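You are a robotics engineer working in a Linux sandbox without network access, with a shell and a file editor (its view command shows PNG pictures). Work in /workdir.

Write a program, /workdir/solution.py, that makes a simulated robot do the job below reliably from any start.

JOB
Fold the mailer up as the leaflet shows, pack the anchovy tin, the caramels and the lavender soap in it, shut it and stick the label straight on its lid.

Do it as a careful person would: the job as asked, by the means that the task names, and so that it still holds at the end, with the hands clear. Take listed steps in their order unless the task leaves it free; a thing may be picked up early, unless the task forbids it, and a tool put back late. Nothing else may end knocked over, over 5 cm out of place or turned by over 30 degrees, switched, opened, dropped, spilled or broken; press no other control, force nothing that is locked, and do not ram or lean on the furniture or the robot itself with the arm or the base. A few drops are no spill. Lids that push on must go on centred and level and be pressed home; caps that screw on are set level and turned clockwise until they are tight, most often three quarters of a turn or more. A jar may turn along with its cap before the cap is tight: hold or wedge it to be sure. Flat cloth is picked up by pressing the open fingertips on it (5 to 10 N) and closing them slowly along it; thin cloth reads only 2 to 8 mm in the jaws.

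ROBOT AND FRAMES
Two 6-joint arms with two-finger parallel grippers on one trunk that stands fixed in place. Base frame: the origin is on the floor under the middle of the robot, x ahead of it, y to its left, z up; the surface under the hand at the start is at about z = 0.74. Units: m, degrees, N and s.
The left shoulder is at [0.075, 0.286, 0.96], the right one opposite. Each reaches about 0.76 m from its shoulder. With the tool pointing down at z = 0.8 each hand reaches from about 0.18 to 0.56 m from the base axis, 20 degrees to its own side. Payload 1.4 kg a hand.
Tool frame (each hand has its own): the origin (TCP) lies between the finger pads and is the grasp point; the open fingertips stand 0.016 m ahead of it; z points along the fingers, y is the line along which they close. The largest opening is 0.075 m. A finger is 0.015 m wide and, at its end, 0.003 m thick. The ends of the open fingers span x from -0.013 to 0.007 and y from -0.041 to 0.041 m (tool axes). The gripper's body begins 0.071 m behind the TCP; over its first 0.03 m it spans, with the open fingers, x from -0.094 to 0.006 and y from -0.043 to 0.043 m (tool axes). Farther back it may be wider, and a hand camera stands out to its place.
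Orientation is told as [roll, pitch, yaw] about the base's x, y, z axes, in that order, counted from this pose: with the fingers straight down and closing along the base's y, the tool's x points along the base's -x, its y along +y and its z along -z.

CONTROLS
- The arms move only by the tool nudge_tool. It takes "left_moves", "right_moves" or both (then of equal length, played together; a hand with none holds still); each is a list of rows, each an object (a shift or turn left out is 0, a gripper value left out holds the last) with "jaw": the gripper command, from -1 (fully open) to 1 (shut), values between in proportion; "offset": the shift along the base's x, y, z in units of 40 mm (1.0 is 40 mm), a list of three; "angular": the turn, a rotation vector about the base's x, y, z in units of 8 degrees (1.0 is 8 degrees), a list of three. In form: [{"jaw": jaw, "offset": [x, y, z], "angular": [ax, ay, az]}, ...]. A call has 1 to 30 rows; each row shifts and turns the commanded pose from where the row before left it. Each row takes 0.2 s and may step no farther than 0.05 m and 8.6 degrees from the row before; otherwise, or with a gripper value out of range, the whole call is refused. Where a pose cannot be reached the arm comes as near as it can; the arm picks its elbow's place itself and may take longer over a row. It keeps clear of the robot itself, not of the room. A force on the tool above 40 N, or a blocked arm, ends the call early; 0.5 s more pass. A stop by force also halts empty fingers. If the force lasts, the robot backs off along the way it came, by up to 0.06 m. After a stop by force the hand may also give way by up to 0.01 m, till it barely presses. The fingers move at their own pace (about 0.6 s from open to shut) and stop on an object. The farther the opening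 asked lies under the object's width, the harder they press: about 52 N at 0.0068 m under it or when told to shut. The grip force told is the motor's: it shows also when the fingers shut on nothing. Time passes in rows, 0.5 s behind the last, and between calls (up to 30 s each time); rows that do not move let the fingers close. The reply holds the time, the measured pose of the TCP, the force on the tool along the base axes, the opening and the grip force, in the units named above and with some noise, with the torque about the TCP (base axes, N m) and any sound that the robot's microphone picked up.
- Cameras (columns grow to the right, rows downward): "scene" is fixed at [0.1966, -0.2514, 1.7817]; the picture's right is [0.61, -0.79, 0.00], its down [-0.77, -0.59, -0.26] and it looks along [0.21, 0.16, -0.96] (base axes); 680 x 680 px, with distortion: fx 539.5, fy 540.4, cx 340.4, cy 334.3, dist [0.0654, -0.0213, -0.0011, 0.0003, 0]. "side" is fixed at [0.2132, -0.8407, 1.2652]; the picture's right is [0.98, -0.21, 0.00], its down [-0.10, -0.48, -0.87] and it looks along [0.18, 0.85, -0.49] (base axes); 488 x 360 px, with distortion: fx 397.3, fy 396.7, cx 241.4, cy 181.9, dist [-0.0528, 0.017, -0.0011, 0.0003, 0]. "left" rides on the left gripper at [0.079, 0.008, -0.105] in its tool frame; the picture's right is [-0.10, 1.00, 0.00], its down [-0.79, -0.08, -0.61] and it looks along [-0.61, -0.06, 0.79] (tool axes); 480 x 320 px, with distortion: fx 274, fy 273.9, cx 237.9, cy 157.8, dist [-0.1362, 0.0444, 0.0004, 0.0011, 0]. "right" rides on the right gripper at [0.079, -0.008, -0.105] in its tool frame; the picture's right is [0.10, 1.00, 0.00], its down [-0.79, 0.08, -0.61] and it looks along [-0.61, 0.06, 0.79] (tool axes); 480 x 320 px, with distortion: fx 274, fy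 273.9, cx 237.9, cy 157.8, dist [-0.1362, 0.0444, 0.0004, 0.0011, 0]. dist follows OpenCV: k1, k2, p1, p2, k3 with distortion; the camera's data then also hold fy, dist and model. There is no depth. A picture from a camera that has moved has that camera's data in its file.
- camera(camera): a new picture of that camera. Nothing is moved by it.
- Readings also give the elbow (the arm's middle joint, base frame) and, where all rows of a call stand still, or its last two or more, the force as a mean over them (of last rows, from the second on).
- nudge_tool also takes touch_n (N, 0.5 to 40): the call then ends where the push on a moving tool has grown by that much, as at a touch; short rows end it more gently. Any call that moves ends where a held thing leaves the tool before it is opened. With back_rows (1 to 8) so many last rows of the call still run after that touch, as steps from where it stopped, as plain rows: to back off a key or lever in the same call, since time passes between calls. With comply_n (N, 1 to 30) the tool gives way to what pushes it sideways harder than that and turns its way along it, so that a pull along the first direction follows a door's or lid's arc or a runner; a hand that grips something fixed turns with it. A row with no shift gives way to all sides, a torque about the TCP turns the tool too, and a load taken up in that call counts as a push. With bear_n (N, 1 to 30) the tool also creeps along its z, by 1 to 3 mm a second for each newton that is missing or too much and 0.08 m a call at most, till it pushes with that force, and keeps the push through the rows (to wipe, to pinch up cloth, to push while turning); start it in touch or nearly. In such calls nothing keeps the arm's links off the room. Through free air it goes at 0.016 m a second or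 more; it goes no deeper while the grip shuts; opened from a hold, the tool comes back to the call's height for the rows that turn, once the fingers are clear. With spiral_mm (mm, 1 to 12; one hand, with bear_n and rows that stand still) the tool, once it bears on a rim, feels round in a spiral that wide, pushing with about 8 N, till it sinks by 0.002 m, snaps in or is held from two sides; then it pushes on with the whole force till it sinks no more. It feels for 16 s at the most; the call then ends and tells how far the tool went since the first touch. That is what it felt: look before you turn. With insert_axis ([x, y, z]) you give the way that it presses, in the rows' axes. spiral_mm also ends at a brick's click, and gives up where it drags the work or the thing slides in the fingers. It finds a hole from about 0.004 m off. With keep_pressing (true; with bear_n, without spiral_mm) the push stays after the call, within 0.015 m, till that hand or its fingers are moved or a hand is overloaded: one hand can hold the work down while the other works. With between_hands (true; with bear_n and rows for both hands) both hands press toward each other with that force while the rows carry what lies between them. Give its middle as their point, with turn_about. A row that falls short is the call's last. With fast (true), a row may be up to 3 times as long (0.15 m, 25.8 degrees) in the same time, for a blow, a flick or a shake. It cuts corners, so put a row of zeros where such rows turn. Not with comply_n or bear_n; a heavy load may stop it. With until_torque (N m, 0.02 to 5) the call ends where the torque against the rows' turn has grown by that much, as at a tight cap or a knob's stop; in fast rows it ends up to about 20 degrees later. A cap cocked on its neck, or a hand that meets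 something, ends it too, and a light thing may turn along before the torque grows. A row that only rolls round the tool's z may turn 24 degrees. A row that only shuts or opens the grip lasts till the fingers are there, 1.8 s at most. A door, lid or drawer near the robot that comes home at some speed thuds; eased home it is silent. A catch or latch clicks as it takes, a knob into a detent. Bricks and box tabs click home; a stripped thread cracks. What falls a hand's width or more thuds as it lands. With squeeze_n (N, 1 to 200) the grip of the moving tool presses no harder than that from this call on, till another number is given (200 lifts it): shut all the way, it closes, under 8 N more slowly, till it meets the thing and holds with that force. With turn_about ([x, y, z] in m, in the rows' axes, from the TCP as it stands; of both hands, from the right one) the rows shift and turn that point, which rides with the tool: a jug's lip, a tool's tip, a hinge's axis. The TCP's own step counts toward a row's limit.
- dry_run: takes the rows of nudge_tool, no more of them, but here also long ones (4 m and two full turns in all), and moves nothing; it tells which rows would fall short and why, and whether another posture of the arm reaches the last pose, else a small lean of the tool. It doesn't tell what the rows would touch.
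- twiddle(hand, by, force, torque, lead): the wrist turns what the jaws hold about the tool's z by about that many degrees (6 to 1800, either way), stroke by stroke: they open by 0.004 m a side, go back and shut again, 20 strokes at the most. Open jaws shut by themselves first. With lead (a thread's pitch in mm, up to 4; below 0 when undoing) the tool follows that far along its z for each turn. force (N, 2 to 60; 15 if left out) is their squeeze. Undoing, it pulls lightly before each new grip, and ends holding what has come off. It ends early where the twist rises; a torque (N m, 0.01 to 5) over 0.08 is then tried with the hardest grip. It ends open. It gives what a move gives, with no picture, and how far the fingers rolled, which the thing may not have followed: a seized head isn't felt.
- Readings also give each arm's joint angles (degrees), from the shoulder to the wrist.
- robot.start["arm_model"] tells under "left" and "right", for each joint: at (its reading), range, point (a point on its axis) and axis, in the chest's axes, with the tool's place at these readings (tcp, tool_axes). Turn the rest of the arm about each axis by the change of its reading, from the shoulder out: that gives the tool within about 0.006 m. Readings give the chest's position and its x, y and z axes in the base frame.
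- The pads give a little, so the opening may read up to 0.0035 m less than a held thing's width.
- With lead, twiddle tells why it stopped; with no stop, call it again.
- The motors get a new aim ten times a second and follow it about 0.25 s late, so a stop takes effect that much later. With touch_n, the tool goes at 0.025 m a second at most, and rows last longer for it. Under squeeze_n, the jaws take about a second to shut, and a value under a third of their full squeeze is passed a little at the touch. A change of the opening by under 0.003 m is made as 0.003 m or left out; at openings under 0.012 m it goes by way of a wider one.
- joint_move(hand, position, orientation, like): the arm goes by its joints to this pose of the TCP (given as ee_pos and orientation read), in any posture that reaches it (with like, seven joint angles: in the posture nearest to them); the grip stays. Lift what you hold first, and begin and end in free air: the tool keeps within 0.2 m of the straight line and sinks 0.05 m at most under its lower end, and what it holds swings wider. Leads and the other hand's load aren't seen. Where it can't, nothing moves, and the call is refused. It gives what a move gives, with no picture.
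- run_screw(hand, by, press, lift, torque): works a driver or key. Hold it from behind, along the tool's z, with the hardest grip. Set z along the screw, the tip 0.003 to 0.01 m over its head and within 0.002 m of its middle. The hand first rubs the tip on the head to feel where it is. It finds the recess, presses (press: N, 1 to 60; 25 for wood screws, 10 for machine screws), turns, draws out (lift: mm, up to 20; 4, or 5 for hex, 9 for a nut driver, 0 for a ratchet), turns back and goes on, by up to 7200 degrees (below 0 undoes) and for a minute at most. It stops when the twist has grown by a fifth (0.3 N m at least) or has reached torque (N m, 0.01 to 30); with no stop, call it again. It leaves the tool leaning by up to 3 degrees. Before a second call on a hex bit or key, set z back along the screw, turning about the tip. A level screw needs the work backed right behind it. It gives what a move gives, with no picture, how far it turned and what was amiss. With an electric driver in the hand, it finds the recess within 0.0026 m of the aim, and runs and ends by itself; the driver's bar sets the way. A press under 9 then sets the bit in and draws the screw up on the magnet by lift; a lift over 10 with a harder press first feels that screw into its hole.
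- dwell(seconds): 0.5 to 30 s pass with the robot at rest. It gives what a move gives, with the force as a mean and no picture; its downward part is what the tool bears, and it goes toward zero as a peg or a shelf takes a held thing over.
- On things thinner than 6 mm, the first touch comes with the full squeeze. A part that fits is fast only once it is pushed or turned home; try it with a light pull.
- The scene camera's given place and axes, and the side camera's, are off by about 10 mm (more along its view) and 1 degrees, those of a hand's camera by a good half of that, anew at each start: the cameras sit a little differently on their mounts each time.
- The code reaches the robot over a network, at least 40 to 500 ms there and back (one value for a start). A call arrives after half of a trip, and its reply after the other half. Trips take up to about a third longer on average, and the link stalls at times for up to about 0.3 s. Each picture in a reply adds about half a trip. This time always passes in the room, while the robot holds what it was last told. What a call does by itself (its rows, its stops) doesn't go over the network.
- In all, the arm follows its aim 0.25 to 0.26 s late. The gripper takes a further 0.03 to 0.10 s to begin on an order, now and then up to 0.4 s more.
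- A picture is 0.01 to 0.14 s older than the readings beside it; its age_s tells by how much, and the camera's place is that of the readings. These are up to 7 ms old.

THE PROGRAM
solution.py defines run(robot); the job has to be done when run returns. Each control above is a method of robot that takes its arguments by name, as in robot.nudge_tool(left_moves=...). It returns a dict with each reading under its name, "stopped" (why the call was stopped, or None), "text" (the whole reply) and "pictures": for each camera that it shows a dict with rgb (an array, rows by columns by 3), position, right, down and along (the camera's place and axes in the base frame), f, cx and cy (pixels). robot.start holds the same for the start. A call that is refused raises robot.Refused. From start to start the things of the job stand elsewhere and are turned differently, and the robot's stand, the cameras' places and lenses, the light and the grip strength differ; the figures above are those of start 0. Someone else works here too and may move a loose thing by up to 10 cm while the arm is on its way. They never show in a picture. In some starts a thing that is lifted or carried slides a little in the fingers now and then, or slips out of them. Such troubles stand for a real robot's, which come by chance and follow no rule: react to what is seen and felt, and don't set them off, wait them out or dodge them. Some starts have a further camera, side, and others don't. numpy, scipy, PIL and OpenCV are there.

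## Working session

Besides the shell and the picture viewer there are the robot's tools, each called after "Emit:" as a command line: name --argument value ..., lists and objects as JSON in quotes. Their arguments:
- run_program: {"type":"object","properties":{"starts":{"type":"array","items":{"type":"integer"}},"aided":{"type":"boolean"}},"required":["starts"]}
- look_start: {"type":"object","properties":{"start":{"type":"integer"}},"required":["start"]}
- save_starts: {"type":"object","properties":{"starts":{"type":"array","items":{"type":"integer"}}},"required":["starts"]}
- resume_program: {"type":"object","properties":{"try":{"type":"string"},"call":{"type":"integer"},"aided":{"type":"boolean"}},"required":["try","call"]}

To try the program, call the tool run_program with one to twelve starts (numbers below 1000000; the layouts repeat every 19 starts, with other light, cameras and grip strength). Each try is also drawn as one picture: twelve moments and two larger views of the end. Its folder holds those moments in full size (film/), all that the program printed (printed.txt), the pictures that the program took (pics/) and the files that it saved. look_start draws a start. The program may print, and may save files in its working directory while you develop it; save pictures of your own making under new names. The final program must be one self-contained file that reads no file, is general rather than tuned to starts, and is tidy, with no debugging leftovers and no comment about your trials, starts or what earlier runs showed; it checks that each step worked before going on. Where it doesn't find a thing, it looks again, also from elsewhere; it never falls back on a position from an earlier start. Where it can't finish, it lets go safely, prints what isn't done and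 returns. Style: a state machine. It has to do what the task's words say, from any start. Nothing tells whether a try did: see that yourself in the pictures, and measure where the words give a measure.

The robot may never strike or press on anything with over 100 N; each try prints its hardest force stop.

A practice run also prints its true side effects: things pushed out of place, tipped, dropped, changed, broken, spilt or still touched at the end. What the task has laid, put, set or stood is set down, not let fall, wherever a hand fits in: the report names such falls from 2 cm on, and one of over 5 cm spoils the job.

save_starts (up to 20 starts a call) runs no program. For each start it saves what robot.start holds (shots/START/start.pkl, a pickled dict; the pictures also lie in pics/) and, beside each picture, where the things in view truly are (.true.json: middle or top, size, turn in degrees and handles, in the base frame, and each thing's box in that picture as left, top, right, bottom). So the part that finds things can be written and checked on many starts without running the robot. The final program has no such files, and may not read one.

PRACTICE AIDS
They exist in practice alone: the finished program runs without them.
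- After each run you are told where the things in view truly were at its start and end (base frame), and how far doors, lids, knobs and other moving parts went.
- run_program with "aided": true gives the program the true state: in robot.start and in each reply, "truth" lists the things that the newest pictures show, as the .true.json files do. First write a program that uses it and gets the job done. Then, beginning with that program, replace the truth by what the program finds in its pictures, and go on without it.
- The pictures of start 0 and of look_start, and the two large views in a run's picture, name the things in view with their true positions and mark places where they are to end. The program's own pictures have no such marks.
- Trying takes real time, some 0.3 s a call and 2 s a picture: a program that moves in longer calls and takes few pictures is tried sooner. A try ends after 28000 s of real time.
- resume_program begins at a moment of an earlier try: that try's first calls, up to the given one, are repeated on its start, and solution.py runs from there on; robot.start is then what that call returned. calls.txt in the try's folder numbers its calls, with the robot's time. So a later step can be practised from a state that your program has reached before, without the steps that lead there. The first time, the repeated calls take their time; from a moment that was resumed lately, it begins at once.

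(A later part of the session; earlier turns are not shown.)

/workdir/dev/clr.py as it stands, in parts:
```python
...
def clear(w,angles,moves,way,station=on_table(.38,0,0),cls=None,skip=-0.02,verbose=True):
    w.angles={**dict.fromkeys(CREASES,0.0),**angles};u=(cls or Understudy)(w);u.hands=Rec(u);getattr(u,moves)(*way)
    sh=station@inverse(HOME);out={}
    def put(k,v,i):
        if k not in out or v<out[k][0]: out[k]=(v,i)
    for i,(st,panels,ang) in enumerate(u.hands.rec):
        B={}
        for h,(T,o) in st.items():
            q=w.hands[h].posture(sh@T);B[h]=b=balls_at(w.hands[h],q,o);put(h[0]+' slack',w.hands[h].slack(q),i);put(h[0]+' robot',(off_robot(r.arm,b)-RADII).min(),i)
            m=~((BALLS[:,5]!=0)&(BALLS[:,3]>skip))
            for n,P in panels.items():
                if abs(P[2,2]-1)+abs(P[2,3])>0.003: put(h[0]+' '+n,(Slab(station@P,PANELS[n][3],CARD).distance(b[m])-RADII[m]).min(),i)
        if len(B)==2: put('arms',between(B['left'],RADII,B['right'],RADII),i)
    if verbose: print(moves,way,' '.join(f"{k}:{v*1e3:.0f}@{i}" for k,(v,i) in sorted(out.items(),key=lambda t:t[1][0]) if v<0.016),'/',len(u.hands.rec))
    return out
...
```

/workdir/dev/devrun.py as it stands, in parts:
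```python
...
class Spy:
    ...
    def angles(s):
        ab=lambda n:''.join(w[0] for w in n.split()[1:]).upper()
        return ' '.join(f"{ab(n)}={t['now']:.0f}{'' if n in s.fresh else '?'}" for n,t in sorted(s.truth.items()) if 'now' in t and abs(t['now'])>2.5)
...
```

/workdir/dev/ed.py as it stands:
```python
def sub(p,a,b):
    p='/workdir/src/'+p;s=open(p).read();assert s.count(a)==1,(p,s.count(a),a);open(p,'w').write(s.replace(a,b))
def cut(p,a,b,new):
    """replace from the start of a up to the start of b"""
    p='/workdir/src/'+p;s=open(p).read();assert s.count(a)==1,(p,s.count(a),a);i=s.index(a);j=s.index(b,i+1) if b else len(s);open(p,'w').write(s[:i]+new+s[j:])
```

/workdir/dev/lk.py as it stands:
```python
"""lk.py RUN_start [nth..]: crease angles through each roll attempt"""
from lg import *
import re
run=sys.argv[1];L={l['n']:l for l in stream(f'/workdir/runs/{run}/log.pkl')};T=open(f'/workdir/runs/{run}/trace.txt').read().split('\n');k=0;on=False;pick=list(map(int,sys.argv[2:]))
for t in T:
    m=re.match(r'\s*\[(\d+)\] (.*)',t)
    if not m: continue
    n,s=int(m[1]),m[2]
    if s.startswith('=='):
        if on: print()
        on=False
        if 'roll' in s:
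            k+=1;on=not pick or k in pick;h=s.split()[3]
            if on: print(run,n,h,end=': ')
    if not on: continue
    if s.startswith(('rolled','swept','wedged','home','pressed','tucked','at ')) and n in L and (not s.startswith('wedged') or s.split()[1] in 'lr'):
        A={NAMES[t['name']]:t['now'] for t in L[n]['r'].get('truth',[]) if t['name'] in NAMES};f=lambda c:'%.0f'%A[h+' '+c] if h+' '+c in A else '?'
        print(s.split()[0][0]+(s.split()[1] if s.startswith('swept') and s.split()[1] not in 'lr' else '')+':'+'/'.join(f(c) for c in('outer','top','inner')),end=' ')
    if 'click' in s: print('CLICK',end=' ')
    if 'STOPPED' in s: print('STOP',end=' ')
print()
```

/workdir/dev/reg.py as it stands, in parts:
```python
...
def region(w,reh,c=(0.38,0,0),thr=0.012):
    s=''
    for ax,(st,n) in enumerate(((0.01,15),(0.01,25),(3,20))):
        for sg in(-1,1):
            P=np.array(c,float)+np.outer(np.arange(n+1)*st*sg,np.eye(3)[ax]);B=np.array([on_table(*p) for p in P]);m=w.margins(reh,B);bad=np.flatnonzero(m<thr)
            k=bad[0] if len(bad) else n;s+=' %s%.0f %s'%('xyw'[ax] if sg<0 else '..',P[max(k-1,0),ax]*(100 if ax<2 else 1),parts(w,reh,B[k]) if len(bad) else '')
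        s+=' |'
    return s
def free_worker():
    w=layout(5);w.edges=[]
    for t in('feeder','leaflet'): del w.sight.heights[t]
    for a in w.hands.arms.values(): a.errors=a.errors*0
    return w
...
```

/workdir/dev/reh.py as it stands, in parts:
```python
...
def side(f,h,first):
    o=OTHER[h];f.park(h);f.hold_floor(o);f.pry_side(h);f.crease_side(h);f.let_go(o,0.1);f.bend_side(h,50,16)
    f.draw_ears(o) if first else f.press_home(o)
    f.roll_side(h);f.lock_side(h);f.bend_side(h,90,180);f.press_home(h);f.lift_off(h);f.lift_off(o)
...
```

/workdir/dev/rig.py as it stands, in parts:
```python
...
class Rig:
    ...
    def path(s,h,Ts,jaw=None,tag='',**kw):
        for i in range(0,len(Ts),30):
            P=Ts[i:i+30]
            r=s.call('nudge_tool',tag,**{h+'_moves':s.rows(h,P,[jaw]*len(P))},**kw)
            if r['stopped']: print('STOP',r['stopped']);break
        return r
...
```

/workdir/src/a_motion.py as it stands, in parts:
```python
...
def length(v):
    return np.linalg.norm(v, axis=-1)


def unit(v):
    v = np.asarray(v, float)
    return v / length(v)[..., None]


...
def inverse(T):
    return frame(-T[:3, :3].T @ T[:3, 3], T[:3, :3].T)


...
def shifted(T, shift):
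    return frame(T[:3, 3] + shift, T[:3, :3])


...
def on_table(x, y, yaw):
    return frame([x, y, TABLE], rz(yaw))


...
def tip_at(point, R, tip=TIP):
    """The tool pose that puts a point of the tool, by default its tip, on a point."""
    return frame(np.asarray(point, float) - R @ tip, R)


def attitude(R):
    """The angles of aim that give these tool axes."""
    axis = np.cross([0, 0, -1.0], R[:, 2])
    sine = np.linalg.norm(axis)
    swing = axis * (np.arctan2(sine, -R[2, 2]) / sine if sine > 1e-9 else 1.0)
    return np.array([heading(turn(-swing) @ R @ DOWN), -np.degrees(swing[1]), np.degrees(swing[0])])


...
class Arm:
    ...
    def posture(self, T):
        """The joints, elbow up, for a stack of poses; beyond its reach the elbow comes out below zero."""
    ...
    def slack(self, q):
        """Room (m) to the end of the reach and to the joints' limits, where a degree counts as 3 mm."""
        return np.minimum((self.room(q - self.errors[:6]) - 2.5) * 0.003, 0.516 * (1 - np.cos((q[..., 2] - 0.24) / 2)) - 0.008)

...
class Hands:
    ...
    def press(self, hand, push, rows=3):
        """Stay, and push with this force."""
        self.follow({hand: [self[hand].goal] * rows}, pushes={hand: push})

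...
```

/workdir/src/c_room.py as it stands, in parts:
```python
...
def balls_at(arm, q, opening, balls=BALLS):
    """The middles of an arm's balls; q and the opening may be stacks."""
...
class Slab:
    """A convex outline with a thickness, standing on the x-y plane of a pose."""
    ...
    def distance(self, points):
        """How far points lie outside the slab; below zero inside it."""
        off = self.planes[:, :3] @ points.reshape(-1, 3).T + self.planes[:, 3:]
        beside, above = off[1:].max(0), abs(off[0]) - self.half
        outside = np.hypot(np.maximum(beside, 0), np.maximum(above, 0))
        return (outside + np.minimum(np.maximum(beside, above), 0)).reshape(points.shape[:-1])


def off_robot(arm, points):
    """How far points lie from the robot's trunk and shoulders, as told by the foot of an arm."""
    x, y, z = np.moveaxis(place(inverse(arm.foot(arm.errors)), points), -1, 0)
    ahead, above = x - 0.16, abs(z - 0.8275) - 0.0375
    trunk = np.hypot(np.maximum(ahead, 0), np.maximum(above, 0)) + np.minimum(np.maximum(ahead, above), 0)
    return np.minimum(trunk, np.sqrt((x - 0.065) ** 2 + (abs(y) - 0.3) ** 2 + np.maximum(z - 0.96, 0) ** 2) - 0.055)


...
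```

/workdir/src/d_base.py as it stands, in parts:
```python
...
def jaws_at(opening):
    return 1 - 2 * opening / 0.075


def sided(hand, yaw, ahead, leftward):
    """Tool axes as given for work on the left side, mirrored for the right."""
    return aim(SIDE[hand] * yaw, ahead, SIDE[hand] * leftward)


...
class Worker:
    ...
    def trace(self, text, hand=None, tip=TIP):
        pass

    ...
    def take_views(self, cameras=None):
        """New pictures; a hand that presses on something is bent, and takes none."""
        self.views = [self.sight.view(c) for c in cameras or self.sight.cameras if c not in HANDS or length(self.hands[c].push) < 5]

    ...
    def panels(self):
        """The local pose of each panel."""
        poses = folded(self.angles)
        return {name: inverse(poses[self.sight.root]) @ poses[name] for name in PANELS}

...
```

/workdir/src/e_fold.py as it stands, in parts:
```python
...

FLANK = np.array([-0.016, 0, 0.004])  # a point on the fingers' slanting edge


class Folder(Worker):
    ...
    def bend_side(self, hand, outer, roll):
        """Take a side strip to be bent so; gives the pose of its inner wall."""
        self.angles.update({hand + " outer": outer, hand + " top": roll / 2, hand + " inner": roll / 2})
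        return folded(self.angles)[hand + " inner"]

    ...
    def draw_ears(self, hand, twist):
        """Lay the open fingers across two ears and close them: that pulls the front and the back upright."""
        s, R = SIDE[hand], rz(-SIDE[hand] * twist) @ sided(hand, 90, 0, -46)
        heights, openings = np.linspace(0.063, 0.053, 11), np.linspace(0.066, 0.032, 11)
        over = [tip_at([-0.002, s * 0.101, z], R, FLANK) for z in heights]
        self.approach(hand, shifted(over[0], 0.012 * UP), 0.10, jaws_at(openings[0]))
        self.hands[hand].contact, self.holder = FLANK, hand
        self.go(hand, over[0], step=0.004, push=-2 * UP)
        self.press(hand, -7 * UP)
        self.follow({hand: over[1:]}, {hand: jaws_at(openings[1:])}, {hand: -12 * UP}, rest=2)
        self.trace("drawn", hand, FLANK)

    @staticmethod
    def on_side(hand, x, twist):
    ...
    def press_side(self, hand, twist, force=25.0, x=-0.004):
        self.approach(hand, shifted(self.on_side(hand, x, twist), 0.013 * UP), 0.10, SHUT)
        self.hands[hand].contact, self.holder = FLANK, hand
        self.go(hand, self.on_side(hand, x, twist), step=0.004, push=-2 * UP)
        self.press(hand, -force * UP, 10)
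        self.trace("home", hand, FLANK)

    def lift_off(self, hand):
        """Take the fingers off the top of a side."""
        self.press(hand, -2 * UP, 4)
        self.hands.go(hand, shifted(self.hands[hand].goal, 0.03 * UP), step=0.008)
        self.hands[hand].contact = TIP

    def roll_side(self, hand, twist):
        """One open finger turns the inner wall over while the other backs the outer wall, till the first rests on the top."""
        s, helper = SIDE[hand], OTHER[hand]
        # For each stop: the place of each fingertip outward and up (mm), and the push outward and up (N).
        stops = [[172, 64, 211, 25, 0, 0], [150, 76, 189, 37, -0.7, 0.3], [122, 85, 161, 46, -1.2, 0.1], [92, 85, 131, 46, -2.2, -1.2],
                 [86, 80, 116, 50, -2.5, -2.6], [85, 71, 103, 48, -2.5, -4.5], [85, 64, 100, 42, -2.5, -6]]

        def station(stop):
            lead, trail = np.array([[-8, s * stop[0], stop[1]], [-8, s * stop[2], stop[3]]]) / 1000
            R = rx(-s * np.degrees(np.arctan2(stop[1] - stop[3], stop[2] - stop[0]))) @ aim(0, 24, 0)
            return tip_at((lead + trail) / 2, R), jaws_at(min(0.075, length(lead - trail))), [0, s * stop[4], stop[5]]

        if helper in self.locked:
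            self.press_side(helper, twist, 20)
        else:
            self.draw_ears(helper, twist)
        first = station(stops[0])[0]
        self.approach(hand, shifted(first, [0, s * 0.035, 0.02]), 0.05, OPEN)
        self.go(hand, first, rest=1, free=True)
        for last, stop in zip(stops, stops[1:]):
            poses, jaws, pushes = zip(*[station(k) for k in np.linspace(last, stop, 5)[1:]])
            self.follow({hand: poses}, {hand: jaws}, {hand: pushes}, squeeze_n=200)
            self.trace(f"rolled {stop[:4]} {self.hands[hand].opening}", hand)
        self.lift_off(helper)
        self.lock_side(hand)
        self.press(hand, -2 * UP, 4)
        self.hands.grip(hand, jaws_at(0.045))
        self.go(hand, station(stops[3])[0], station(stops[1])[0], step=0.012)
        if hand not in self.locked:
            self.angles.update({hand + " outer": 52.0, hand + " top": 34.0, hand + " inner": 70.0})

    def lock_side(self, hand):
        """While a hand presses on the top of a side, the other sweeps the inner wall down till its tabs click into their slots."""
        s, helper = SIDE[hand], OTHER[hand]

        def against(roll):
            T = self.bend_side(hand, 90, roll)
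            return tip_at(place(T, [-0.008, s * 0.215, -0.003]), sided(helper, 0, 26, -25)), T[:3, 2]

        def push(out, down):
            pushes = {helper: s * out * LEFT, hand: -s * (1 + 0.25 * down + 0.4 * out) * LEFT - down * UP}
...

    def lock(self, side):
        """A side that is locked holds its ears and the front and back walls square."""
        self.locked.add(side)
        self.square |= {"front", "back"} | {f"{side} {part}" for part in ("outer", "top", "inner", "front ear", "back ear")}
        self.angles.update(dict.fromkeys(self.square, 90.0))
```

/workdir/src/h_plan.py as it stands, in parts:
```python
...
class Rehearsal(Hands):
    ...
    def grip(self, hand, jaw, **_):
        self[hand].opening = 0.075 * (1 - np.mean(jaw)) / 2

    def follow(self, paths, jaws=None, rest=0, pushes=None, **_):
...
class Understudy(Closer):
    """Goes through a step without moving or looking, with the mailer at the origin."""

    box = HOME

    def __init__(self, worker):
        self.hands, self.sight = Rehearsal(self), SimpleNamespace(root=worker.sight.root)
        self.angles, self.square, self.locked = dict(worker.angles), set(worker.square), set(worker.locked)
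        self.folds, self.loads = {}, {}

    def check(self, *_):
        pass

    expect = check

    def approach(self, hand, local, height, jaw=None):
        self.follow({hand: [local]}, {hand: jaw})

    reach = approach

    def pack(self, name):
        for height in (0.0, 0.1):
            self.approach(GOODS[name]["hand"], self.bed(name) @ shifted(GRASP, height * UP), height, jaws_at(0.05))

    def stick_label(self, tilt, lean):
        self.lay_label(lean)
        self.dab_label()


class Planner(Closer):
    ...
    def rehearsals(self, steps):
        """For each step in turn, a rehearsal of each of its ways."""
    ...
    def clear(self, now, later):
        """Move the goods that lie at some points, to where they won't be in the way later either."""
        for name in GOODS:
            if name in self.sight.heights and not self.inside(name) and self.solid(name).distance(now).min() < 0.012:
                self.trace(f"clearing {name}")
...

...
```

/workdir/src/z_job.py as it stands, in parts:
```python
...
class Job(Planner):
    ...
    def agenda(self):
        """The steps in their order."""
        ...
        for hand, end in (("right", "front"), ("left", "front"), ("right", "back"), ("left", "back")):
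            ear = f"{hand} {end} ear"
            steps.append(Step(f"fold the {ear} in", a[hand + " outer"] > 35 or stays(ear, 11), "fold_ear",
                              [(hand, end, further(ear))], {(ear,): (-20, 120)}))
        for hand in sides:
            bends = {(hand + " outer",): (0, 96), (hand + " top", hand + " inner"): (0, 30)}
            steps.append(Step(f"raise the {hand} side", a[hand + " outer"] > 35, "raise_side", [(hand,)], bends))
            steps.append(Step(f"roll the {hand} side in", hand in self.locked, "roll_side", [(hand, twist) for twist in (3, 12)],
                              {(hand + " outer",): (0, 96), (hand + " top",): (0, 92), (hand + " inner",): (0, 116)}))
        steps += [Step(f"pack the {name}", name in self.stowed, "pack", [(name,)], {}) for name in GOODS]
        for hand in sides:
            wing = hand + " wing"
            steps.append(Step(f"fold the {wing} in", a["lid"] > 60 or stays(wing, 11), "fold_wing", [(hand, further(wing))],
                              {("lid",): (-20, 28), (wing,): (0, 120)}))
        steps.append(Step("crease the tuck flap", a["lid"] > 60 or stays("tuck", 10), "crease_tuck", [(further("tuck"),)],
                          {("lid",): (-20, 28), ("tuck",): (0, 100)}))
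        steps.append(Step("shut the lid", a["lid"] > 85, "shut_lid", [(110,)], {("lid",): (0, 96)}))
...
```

```bash
cd /workdir/dev; sed -i 's/off_robot(r.arm,b)/off_robot(w.hands[h],b)/' clr.py; cat > o_r.py <<'E'
from reg import *
from scipy.optimize import differential_evolution as DE
w=free_worker();w.angles.update({c:90.0 for c in CREASES if not any(k in c for k in('wing','lid','tuck'))});P=w.panels()
def ev(v,hand='right',st=on_table(.38,0,0),show=False):
    xp,zp,a,xh,tw,tilt,roll,far=v;s=SIDE[hand];hp=OTHER[hand];sh=st
    A=tip_at([xp,s*0.0945,zp],aim(0,a,0))
    pt=np.array([-0.005,0,0.016])+far*unit([-0.042,0,-0.046])
    B=tip_at([xh,s*0.092,0.067],rz(-SIDE[hp]*tw)@ry(roll)@sided(hp,90,0,-47.6-tilt),pt)
    o={};bl={}
    for h,T,op in((hand,A,0.009),(hp,B,0.0)):
        arm=w.hands[h];q=arm.posture(sh@T);b=bl[h]=balls_at(arm,q,op);o[h+' slack']=arm.slack(q)-0.005;o[h+' robot']=(off_robot(arm,b)-RADII).min()-0.008
        for n in('lid','left wing','right wing','back','front','tuck',hp+' outer'):
            o[h+' '+n]=(Slab(st@P[n],PANELS[n][3],CARD).distance(b)-RADII).min()+(0.004 if n not in('lid','tuck') else 0)
    d=length(bl[hand][:,None]-bl[hp][None])-RADII[:,None]-RADII;o['arms']=d.min()
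    if show: i,j=np.unravel_index(d.argmin(),d.shape);print(np.round(v,3).tolist(),{k:round(x*1e3) for k,x in sorted(o.items(),key=lambda t:t[1])[:6]},BALLS[i,:5]*1e3,BALLS[j,:5]*1e3)
    return -min(o.values())
if __name__=='__main__':
  for name,b in (('free',[(-0.045,0.03),(0.01,0.03),(0,50),(-0.05,0.05),(-80,60),(-2,10),(-35,35),(0.008,0.035)]),('mild',[(-0.035,0.03),(0.01,0.022),(0,38),(-0.05,0.04),(-50,50),(-2,8),(-20,20),(0.01,0.03)])):
    for seed in (0,1):
        r=DE(ev,b,seed=seed,popsize=10,maxiter=50,polish=False);ev(r.x,show=True)
E
timeout 560 python o_r.py
```

```text
[0.008, 0.03, 28.935, -0.048, 21.826, 5.381, -33.136, 0.008] {'right lid': 4, 'right tuck': 4, 'arms': 4, 'left front': 5, 'left tuck': 9, 'right right wing': 9} [3000.   -9.   29.  -86.   15.] [3000.    -1.5   -8.5  -45.     8.5]
[0.017, 0.03, 33.272, -0.049, 21.967, -0.349, -34.648, 0.008] {'right lid': 4, 'arms': 4, 'left front': 4, 'right tuck': 6, 'right right wing': 8, 'left slack': 18} [3000.   -9.   29.  -86.   15.] [3000.   -5.  -12.  -60.   12.]
[-0.026, 0.019, 25.146, 0.038, 41.01, -0.405, -7.376, 0.01] {'left lid': -11, 'left tuck': -10, 'arms': -8, 'left slack': -4, 'left back': 6, 'right front': 10} [1000.  103.    0.  -69.   25.] [3000.   88.    0. -115.   25.]
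[0.019, 0.021, 32.506, -0.049, 19.446, -0.597, -19.768, 0.012] {'arms': -5, 'left slack': -2, 'right lid': 0, 'left tuck': 2, 'right tuck': 4, 'right right wing': 4} [3000.   -9.   29.  -86.   15.] [3000.   -5.  -12.  -60.   12.]
```

```bash
cd /workdir; cp -r src /workdir/old/src_q; cat > /tmp/e3.py <<'E'
import sys;sys.path.insert(0,'/workdir/dev')
from ed import *
F='e_fold.py'
sub(F,'''FLANK = np.array([-0.016, 0, 0.004])  # a point on the fingers' slanting edge
''','''FLANK = np.array([-0.016, 0, 0.004])  # a point on the fingers' slanting edge
PALM = np.array([0.005, 0, -0.071])  # the edge of the gripper's body, between the fingers
''')
sub(F,'''        self.trace("drawn", hand, FLANK)
''','''        self.trace("drawn", hand, FLANK)
        self.angles.update(front=90.0, back=88.0)
''')
cut(F,'    def roll_side(self, hand, twist):','    def lock(self, side):','''    def roll_side(self, hand, twist):
        """One open finger turns the inner wall over and down while the other backs the outer wall; then they pinch the side."""
        s, helper = SIDE[hand], OTHER[hand]
        # For each stop: the place of each fingertip outward and up (mm), the push outward and up (N), their place ahead and their lean.
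        stops = [[172, 64, 211, 25, 0, 0, -8, 24], [150, 76, 189, 37, -0.7, 0.3, -8, 24], [122, 85, 161, 46, -1.2, 0.1, -8, 24],
                 [92, 85, 131, 46, -2.2, -1.2, -8, 24], [86, 80, 116, 50, -2.5, -2.6, -8, 26], [84, 73, 102, 55, -2.5, -4, -8, 28],
                 [84, 64, 100, 53, -2.5, -5, -6, 30], [83, 54, 100, 48, -2.5, -5, -2, 32], [78, 41, 100, 38, -1.5, -4, 6, 34],
                 [72, 26, 101, 26, -0.5, -3, 16, 36], [68, 14, 101, 14, 0, -2, 25, 38]]

        def station(stop):
            lead, trail = np.array([[stop[6], s * stop[0], stop[1]], [stop[6], s * stop[2], stop[3]]]) / 1000
            R = rx(-s * np.degrees(np.arctan2(stop[1] - stop[3], stop[2] - stop[0]))) @ aim(0, stop[7], 0)
            return tip_at((lead + trail) / 2, R), jaws_at(min(0.075, length(lead - trail))), [0, s * stop[4], stop[5]]

        if helper in self.locked:
            self.press_side(helper, twist, 20)
        else:
            self.draw_ears(helper, twist)
        first = station(stops[0])[0]
        self.approach(hand, shifted(first, [0, s * 0.035, 0.02]), 0.05, OPEN)
        self.go(hand, first, rest=1, free=True)
        self.hands.heard = ""
        for last, stop in zip(stops, stops[1:]):
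            poses, jaws, pushes = zip(*[station(k) for k in np.linspace(last, stop, 5)[1:]])
            self.follow({hand: poses}, {hand: jaws}, {hand: pushes}, squeeze_n=200)
            self.trace(f"rolled {stop[:4]} {self.hands[hand].opening}", hand)
        self.bend_side(hand, 90, 180)
        self.go(hand, station([90, 14, 99, 14, 0, 0, 25, 38])[0], step=0.002, jaw=SHUT, squeeze_n=20, push=-2 * UP, rest=3)
        self.trace(f"pinched {self.hands[hand].opening}", hand)
        self.lock_side(hand)
        self.hands.grip(hand, jaws_at(0.03), squeeze_n=200)
        self.go(hand, station(stops[7])[0], station(stops[4])[0], station(stops[2])[0], step=0.012, jaw=jaws_at(0.04))
        self.lift_off(helper)
        if hand not in self.locked:
            self.angles.update({hand + " outer": 52.0, hand + " top": 34.0, hand + " inner": 70.0})

    def lock_side(self, hand):
        """Tilt the hand that pinches a side till its palm presses on the top, and the tabs click into their slots."""
        def leaning(lean, height):
            return tip_at([-0.035, SIDE[hand] * 0.0945, height], aim(0, lean, 0), PALM)

        self.hands[hand].contact = PALM
        self.go(hand, leaning(48, 0.075), step=0.003, jaw=SHUT, squeeze_n=6, push=-3 * UP, rest=2)
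        self.trace(f"pressed 0 {self.hands[hand].opening}", hand, PALM)
        for force in (8, 14, 20, 26, 32):
            self.go(hand, leaning(48, 0.067), step=0.002, push=-force * UP, rest=4)
            self.trace(f"pressed {force} {self.hands[hand].opening} {attitude((inverse(self.box) @ self.hands[hand].pose)[:3, :3])}", hand, PALM)
            self.take_views(["side"])
            if "click" in self.hands.heard:
                self.lock(hand)
                break
        self.press(hand, -2 * UP, 6)
        self.hands[hand].contact = TIP

''')
sub('h_plan.py','''    expect = check
''','''    expect = take_views = check
''')
sub('z_job.py','''(hand + " inner",): (0, 116)}))''','''(hand + " inner",): (0, 116),
                               ("front",): (68, 96), ("back",): (68, 96)}))''')
E
python /tmp/e3.py; sed -i 's/{attitude((inverse(self.box) @ self.hands\[hand\].pose)\[:3, :3\])}/{attitude(self.hands[hand].pose[:3, :3])}/' src/e_fold.py; sed -i "s/'rolled','swept','wedged','home','pressed','tucked','at '/'rolled','pinched','home','pressed'/" dev/lk.py; cat > dev/t63.py <<'E'
from reg import *
from clr import clear
w=free_worker();A={'front':86,'back':86,'left wing':5}
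for h in HANDS:
    for e in('front','back'): A[f'{h} {e} ear']=85
A.update({'right outer':40,'right top':10,'right inner':10});clear(w,A,'roll_side',('right',3))
w=free_worker();steps=w.agenda()
for st,ways in zip(steps,w.rehearsals(steps)):
    if 'roll' in st.name: print(st.name,region(w,ways[0]))
E
cd dev; python t63.py; ls ../runs/077_start5 | grep ctx | tr '\n' ' '; ls ../runs/077_start5/pics | head -3
```

```text
roll_side ('right', 3) r right inner:-13@9 r right outer:-5@16 r right top:-4@16 r right front ear:-3@18 r right back ear:-1@18 l left wing:4@1 r lid:9@15 r right wing:9@15 / 23
ctx_201.pkl ctx_238.pkl ctx_282.pkl ctx_324.pkl ctx_367.pkl ctx_410.pkl ctx_454.pkl ctx_498.pkl ctx_549.pkl ctx_58.pkl ctx_598.pkl ctx_649.pkl ctx_699.pkl 000_left.json
000_left.png
000_right.jsonTraceback (most recent call last):
  File "/workdir/dev/t63.py", line 7, in <module>
    w=free_worker();steps=w.agenda()
                          ~~~~~~~~^^
  File "/workdir/src/z_job.py", line 61, in agenda
    steps.append(Step("stick the label on", self.labelled, "stick_label", [self.label_grip()], {}))
                                                                           ~~~~~~~~~~~~~~~^^
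  File "/workdir/src/g_lid.py", line 105, in label_grip
    self.pinch = max(((tilt, lean) for tilt in (50, 45, 56, 40, 35) for lean in (-15, -30, 0, -45, 15)),
                 ~~~^^^^^^^^^^^^^^^^^^^^^^^^^^^^^^^^^^^^^^^^^^^^^^^^^^^^^^^^^^^^^^^^^^^^^^^^^^^^^^^^^^^^
                     key=lambda way: min(0.015, router.room(self.at_feeder(*way)).min()))
                     ^^^^^^^^^^^^^^^^^^^^^^^^^^^^^^^^^^^^^^^^^^^^^^^^^^^^^^^^^^^^^^^^^^^^
  File "/workdir/src/g_lid.py", line 106, in <lambda>
    key=lambda way: min(0.015, router.room(self.at_feeder(*way)).min()))
                                           ~~~~~~~~~~~~~~^^^^^^
  File "/workdir/src/g_lid.py", line 98, in at_feeder
    return [self.sight.pose("feeder") @ tip_at([x, 0, z], across(tilt + more, lean))
            ~~~~~~~~~~~~~~~^^^^^^^^^^
  File "/workdir/src/c_sight.py", line 172, in pose
    return frame([x, y, self.heights[thing]], turn(yaw * UP))
                        ~~~~~~~~~~~~^^^^^^^
KeyError: 'feeder'
```

```bash
cd /workdir; ls; wc -l src/*.py; cat solution.py; ls dev
```

```text
dev
old
pics
runs
shots
solution.py
src
src_v1
start0
   456 src/a_motion.py
    71 src/b_mailer.py
   124 src/c_room.py
   408 src/c_sight.py
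   302 src/d_base.py
   397 src/e_fold.py
   152 src/f_pack.py
   173 src/g_lid.py
   235 src/h_plan.py
   150 src/z_job.py
  2468 total
import sys; sys.path.insert(0,'/workdir/dev')
from rig2 import *
def run(robot):
    w,spy=begin(robot); drive(w,'surveying',mishaps=6)
__pycache__
aid.py
all19.sh
an1.py
an2.py
an3.py
an4.py
an5.py
an6.py
an7.py
b1.sh
blk.py
brief.sh
cal5.pkl
cal5.py
check.py
clr.py
coll.py
coll2.py
crop.py
devrun.py
dry.py
dry2.py
ed.py
exp_walls.py
facts.py
hh.pkl
hhfit.pkl
kin.py
lay.py
lay2.py
lg.py
lib_dev.py
lk.py
lk_old.py
logv.py
lv.py
mk19.py
mkpairs.py
mont.py
o_back.py
o_ear.py
o_hold.py
o_hold2.py
o_label.py
o_r.py
o_tuck.py
o_tuck2.py
o_wing.py
opt.py
ov.py
pairs.pkl
reg.py
reh.py
rig.py
rig2.py
show.sh
t1.py
t10.py
t11.py
t12.py
t13.py
t14.py
t15.py
t16.py
t17.py
t18.py
t2.py
t20.py
t21.py
t22.py
t23.py
t3.py
t30.py
t31.py
t32.py
t33.py
t34.py
t4.py
t40.py
t41.py
t42.py
t5.py
t50.py
t51.py
t52.py
t6.py
t60.py
t61.py
t62.py
t63.py
t7.py
t8.py
t9.py
v1.py
v2.py
v3.py
vis0.py
w19.pkl
```

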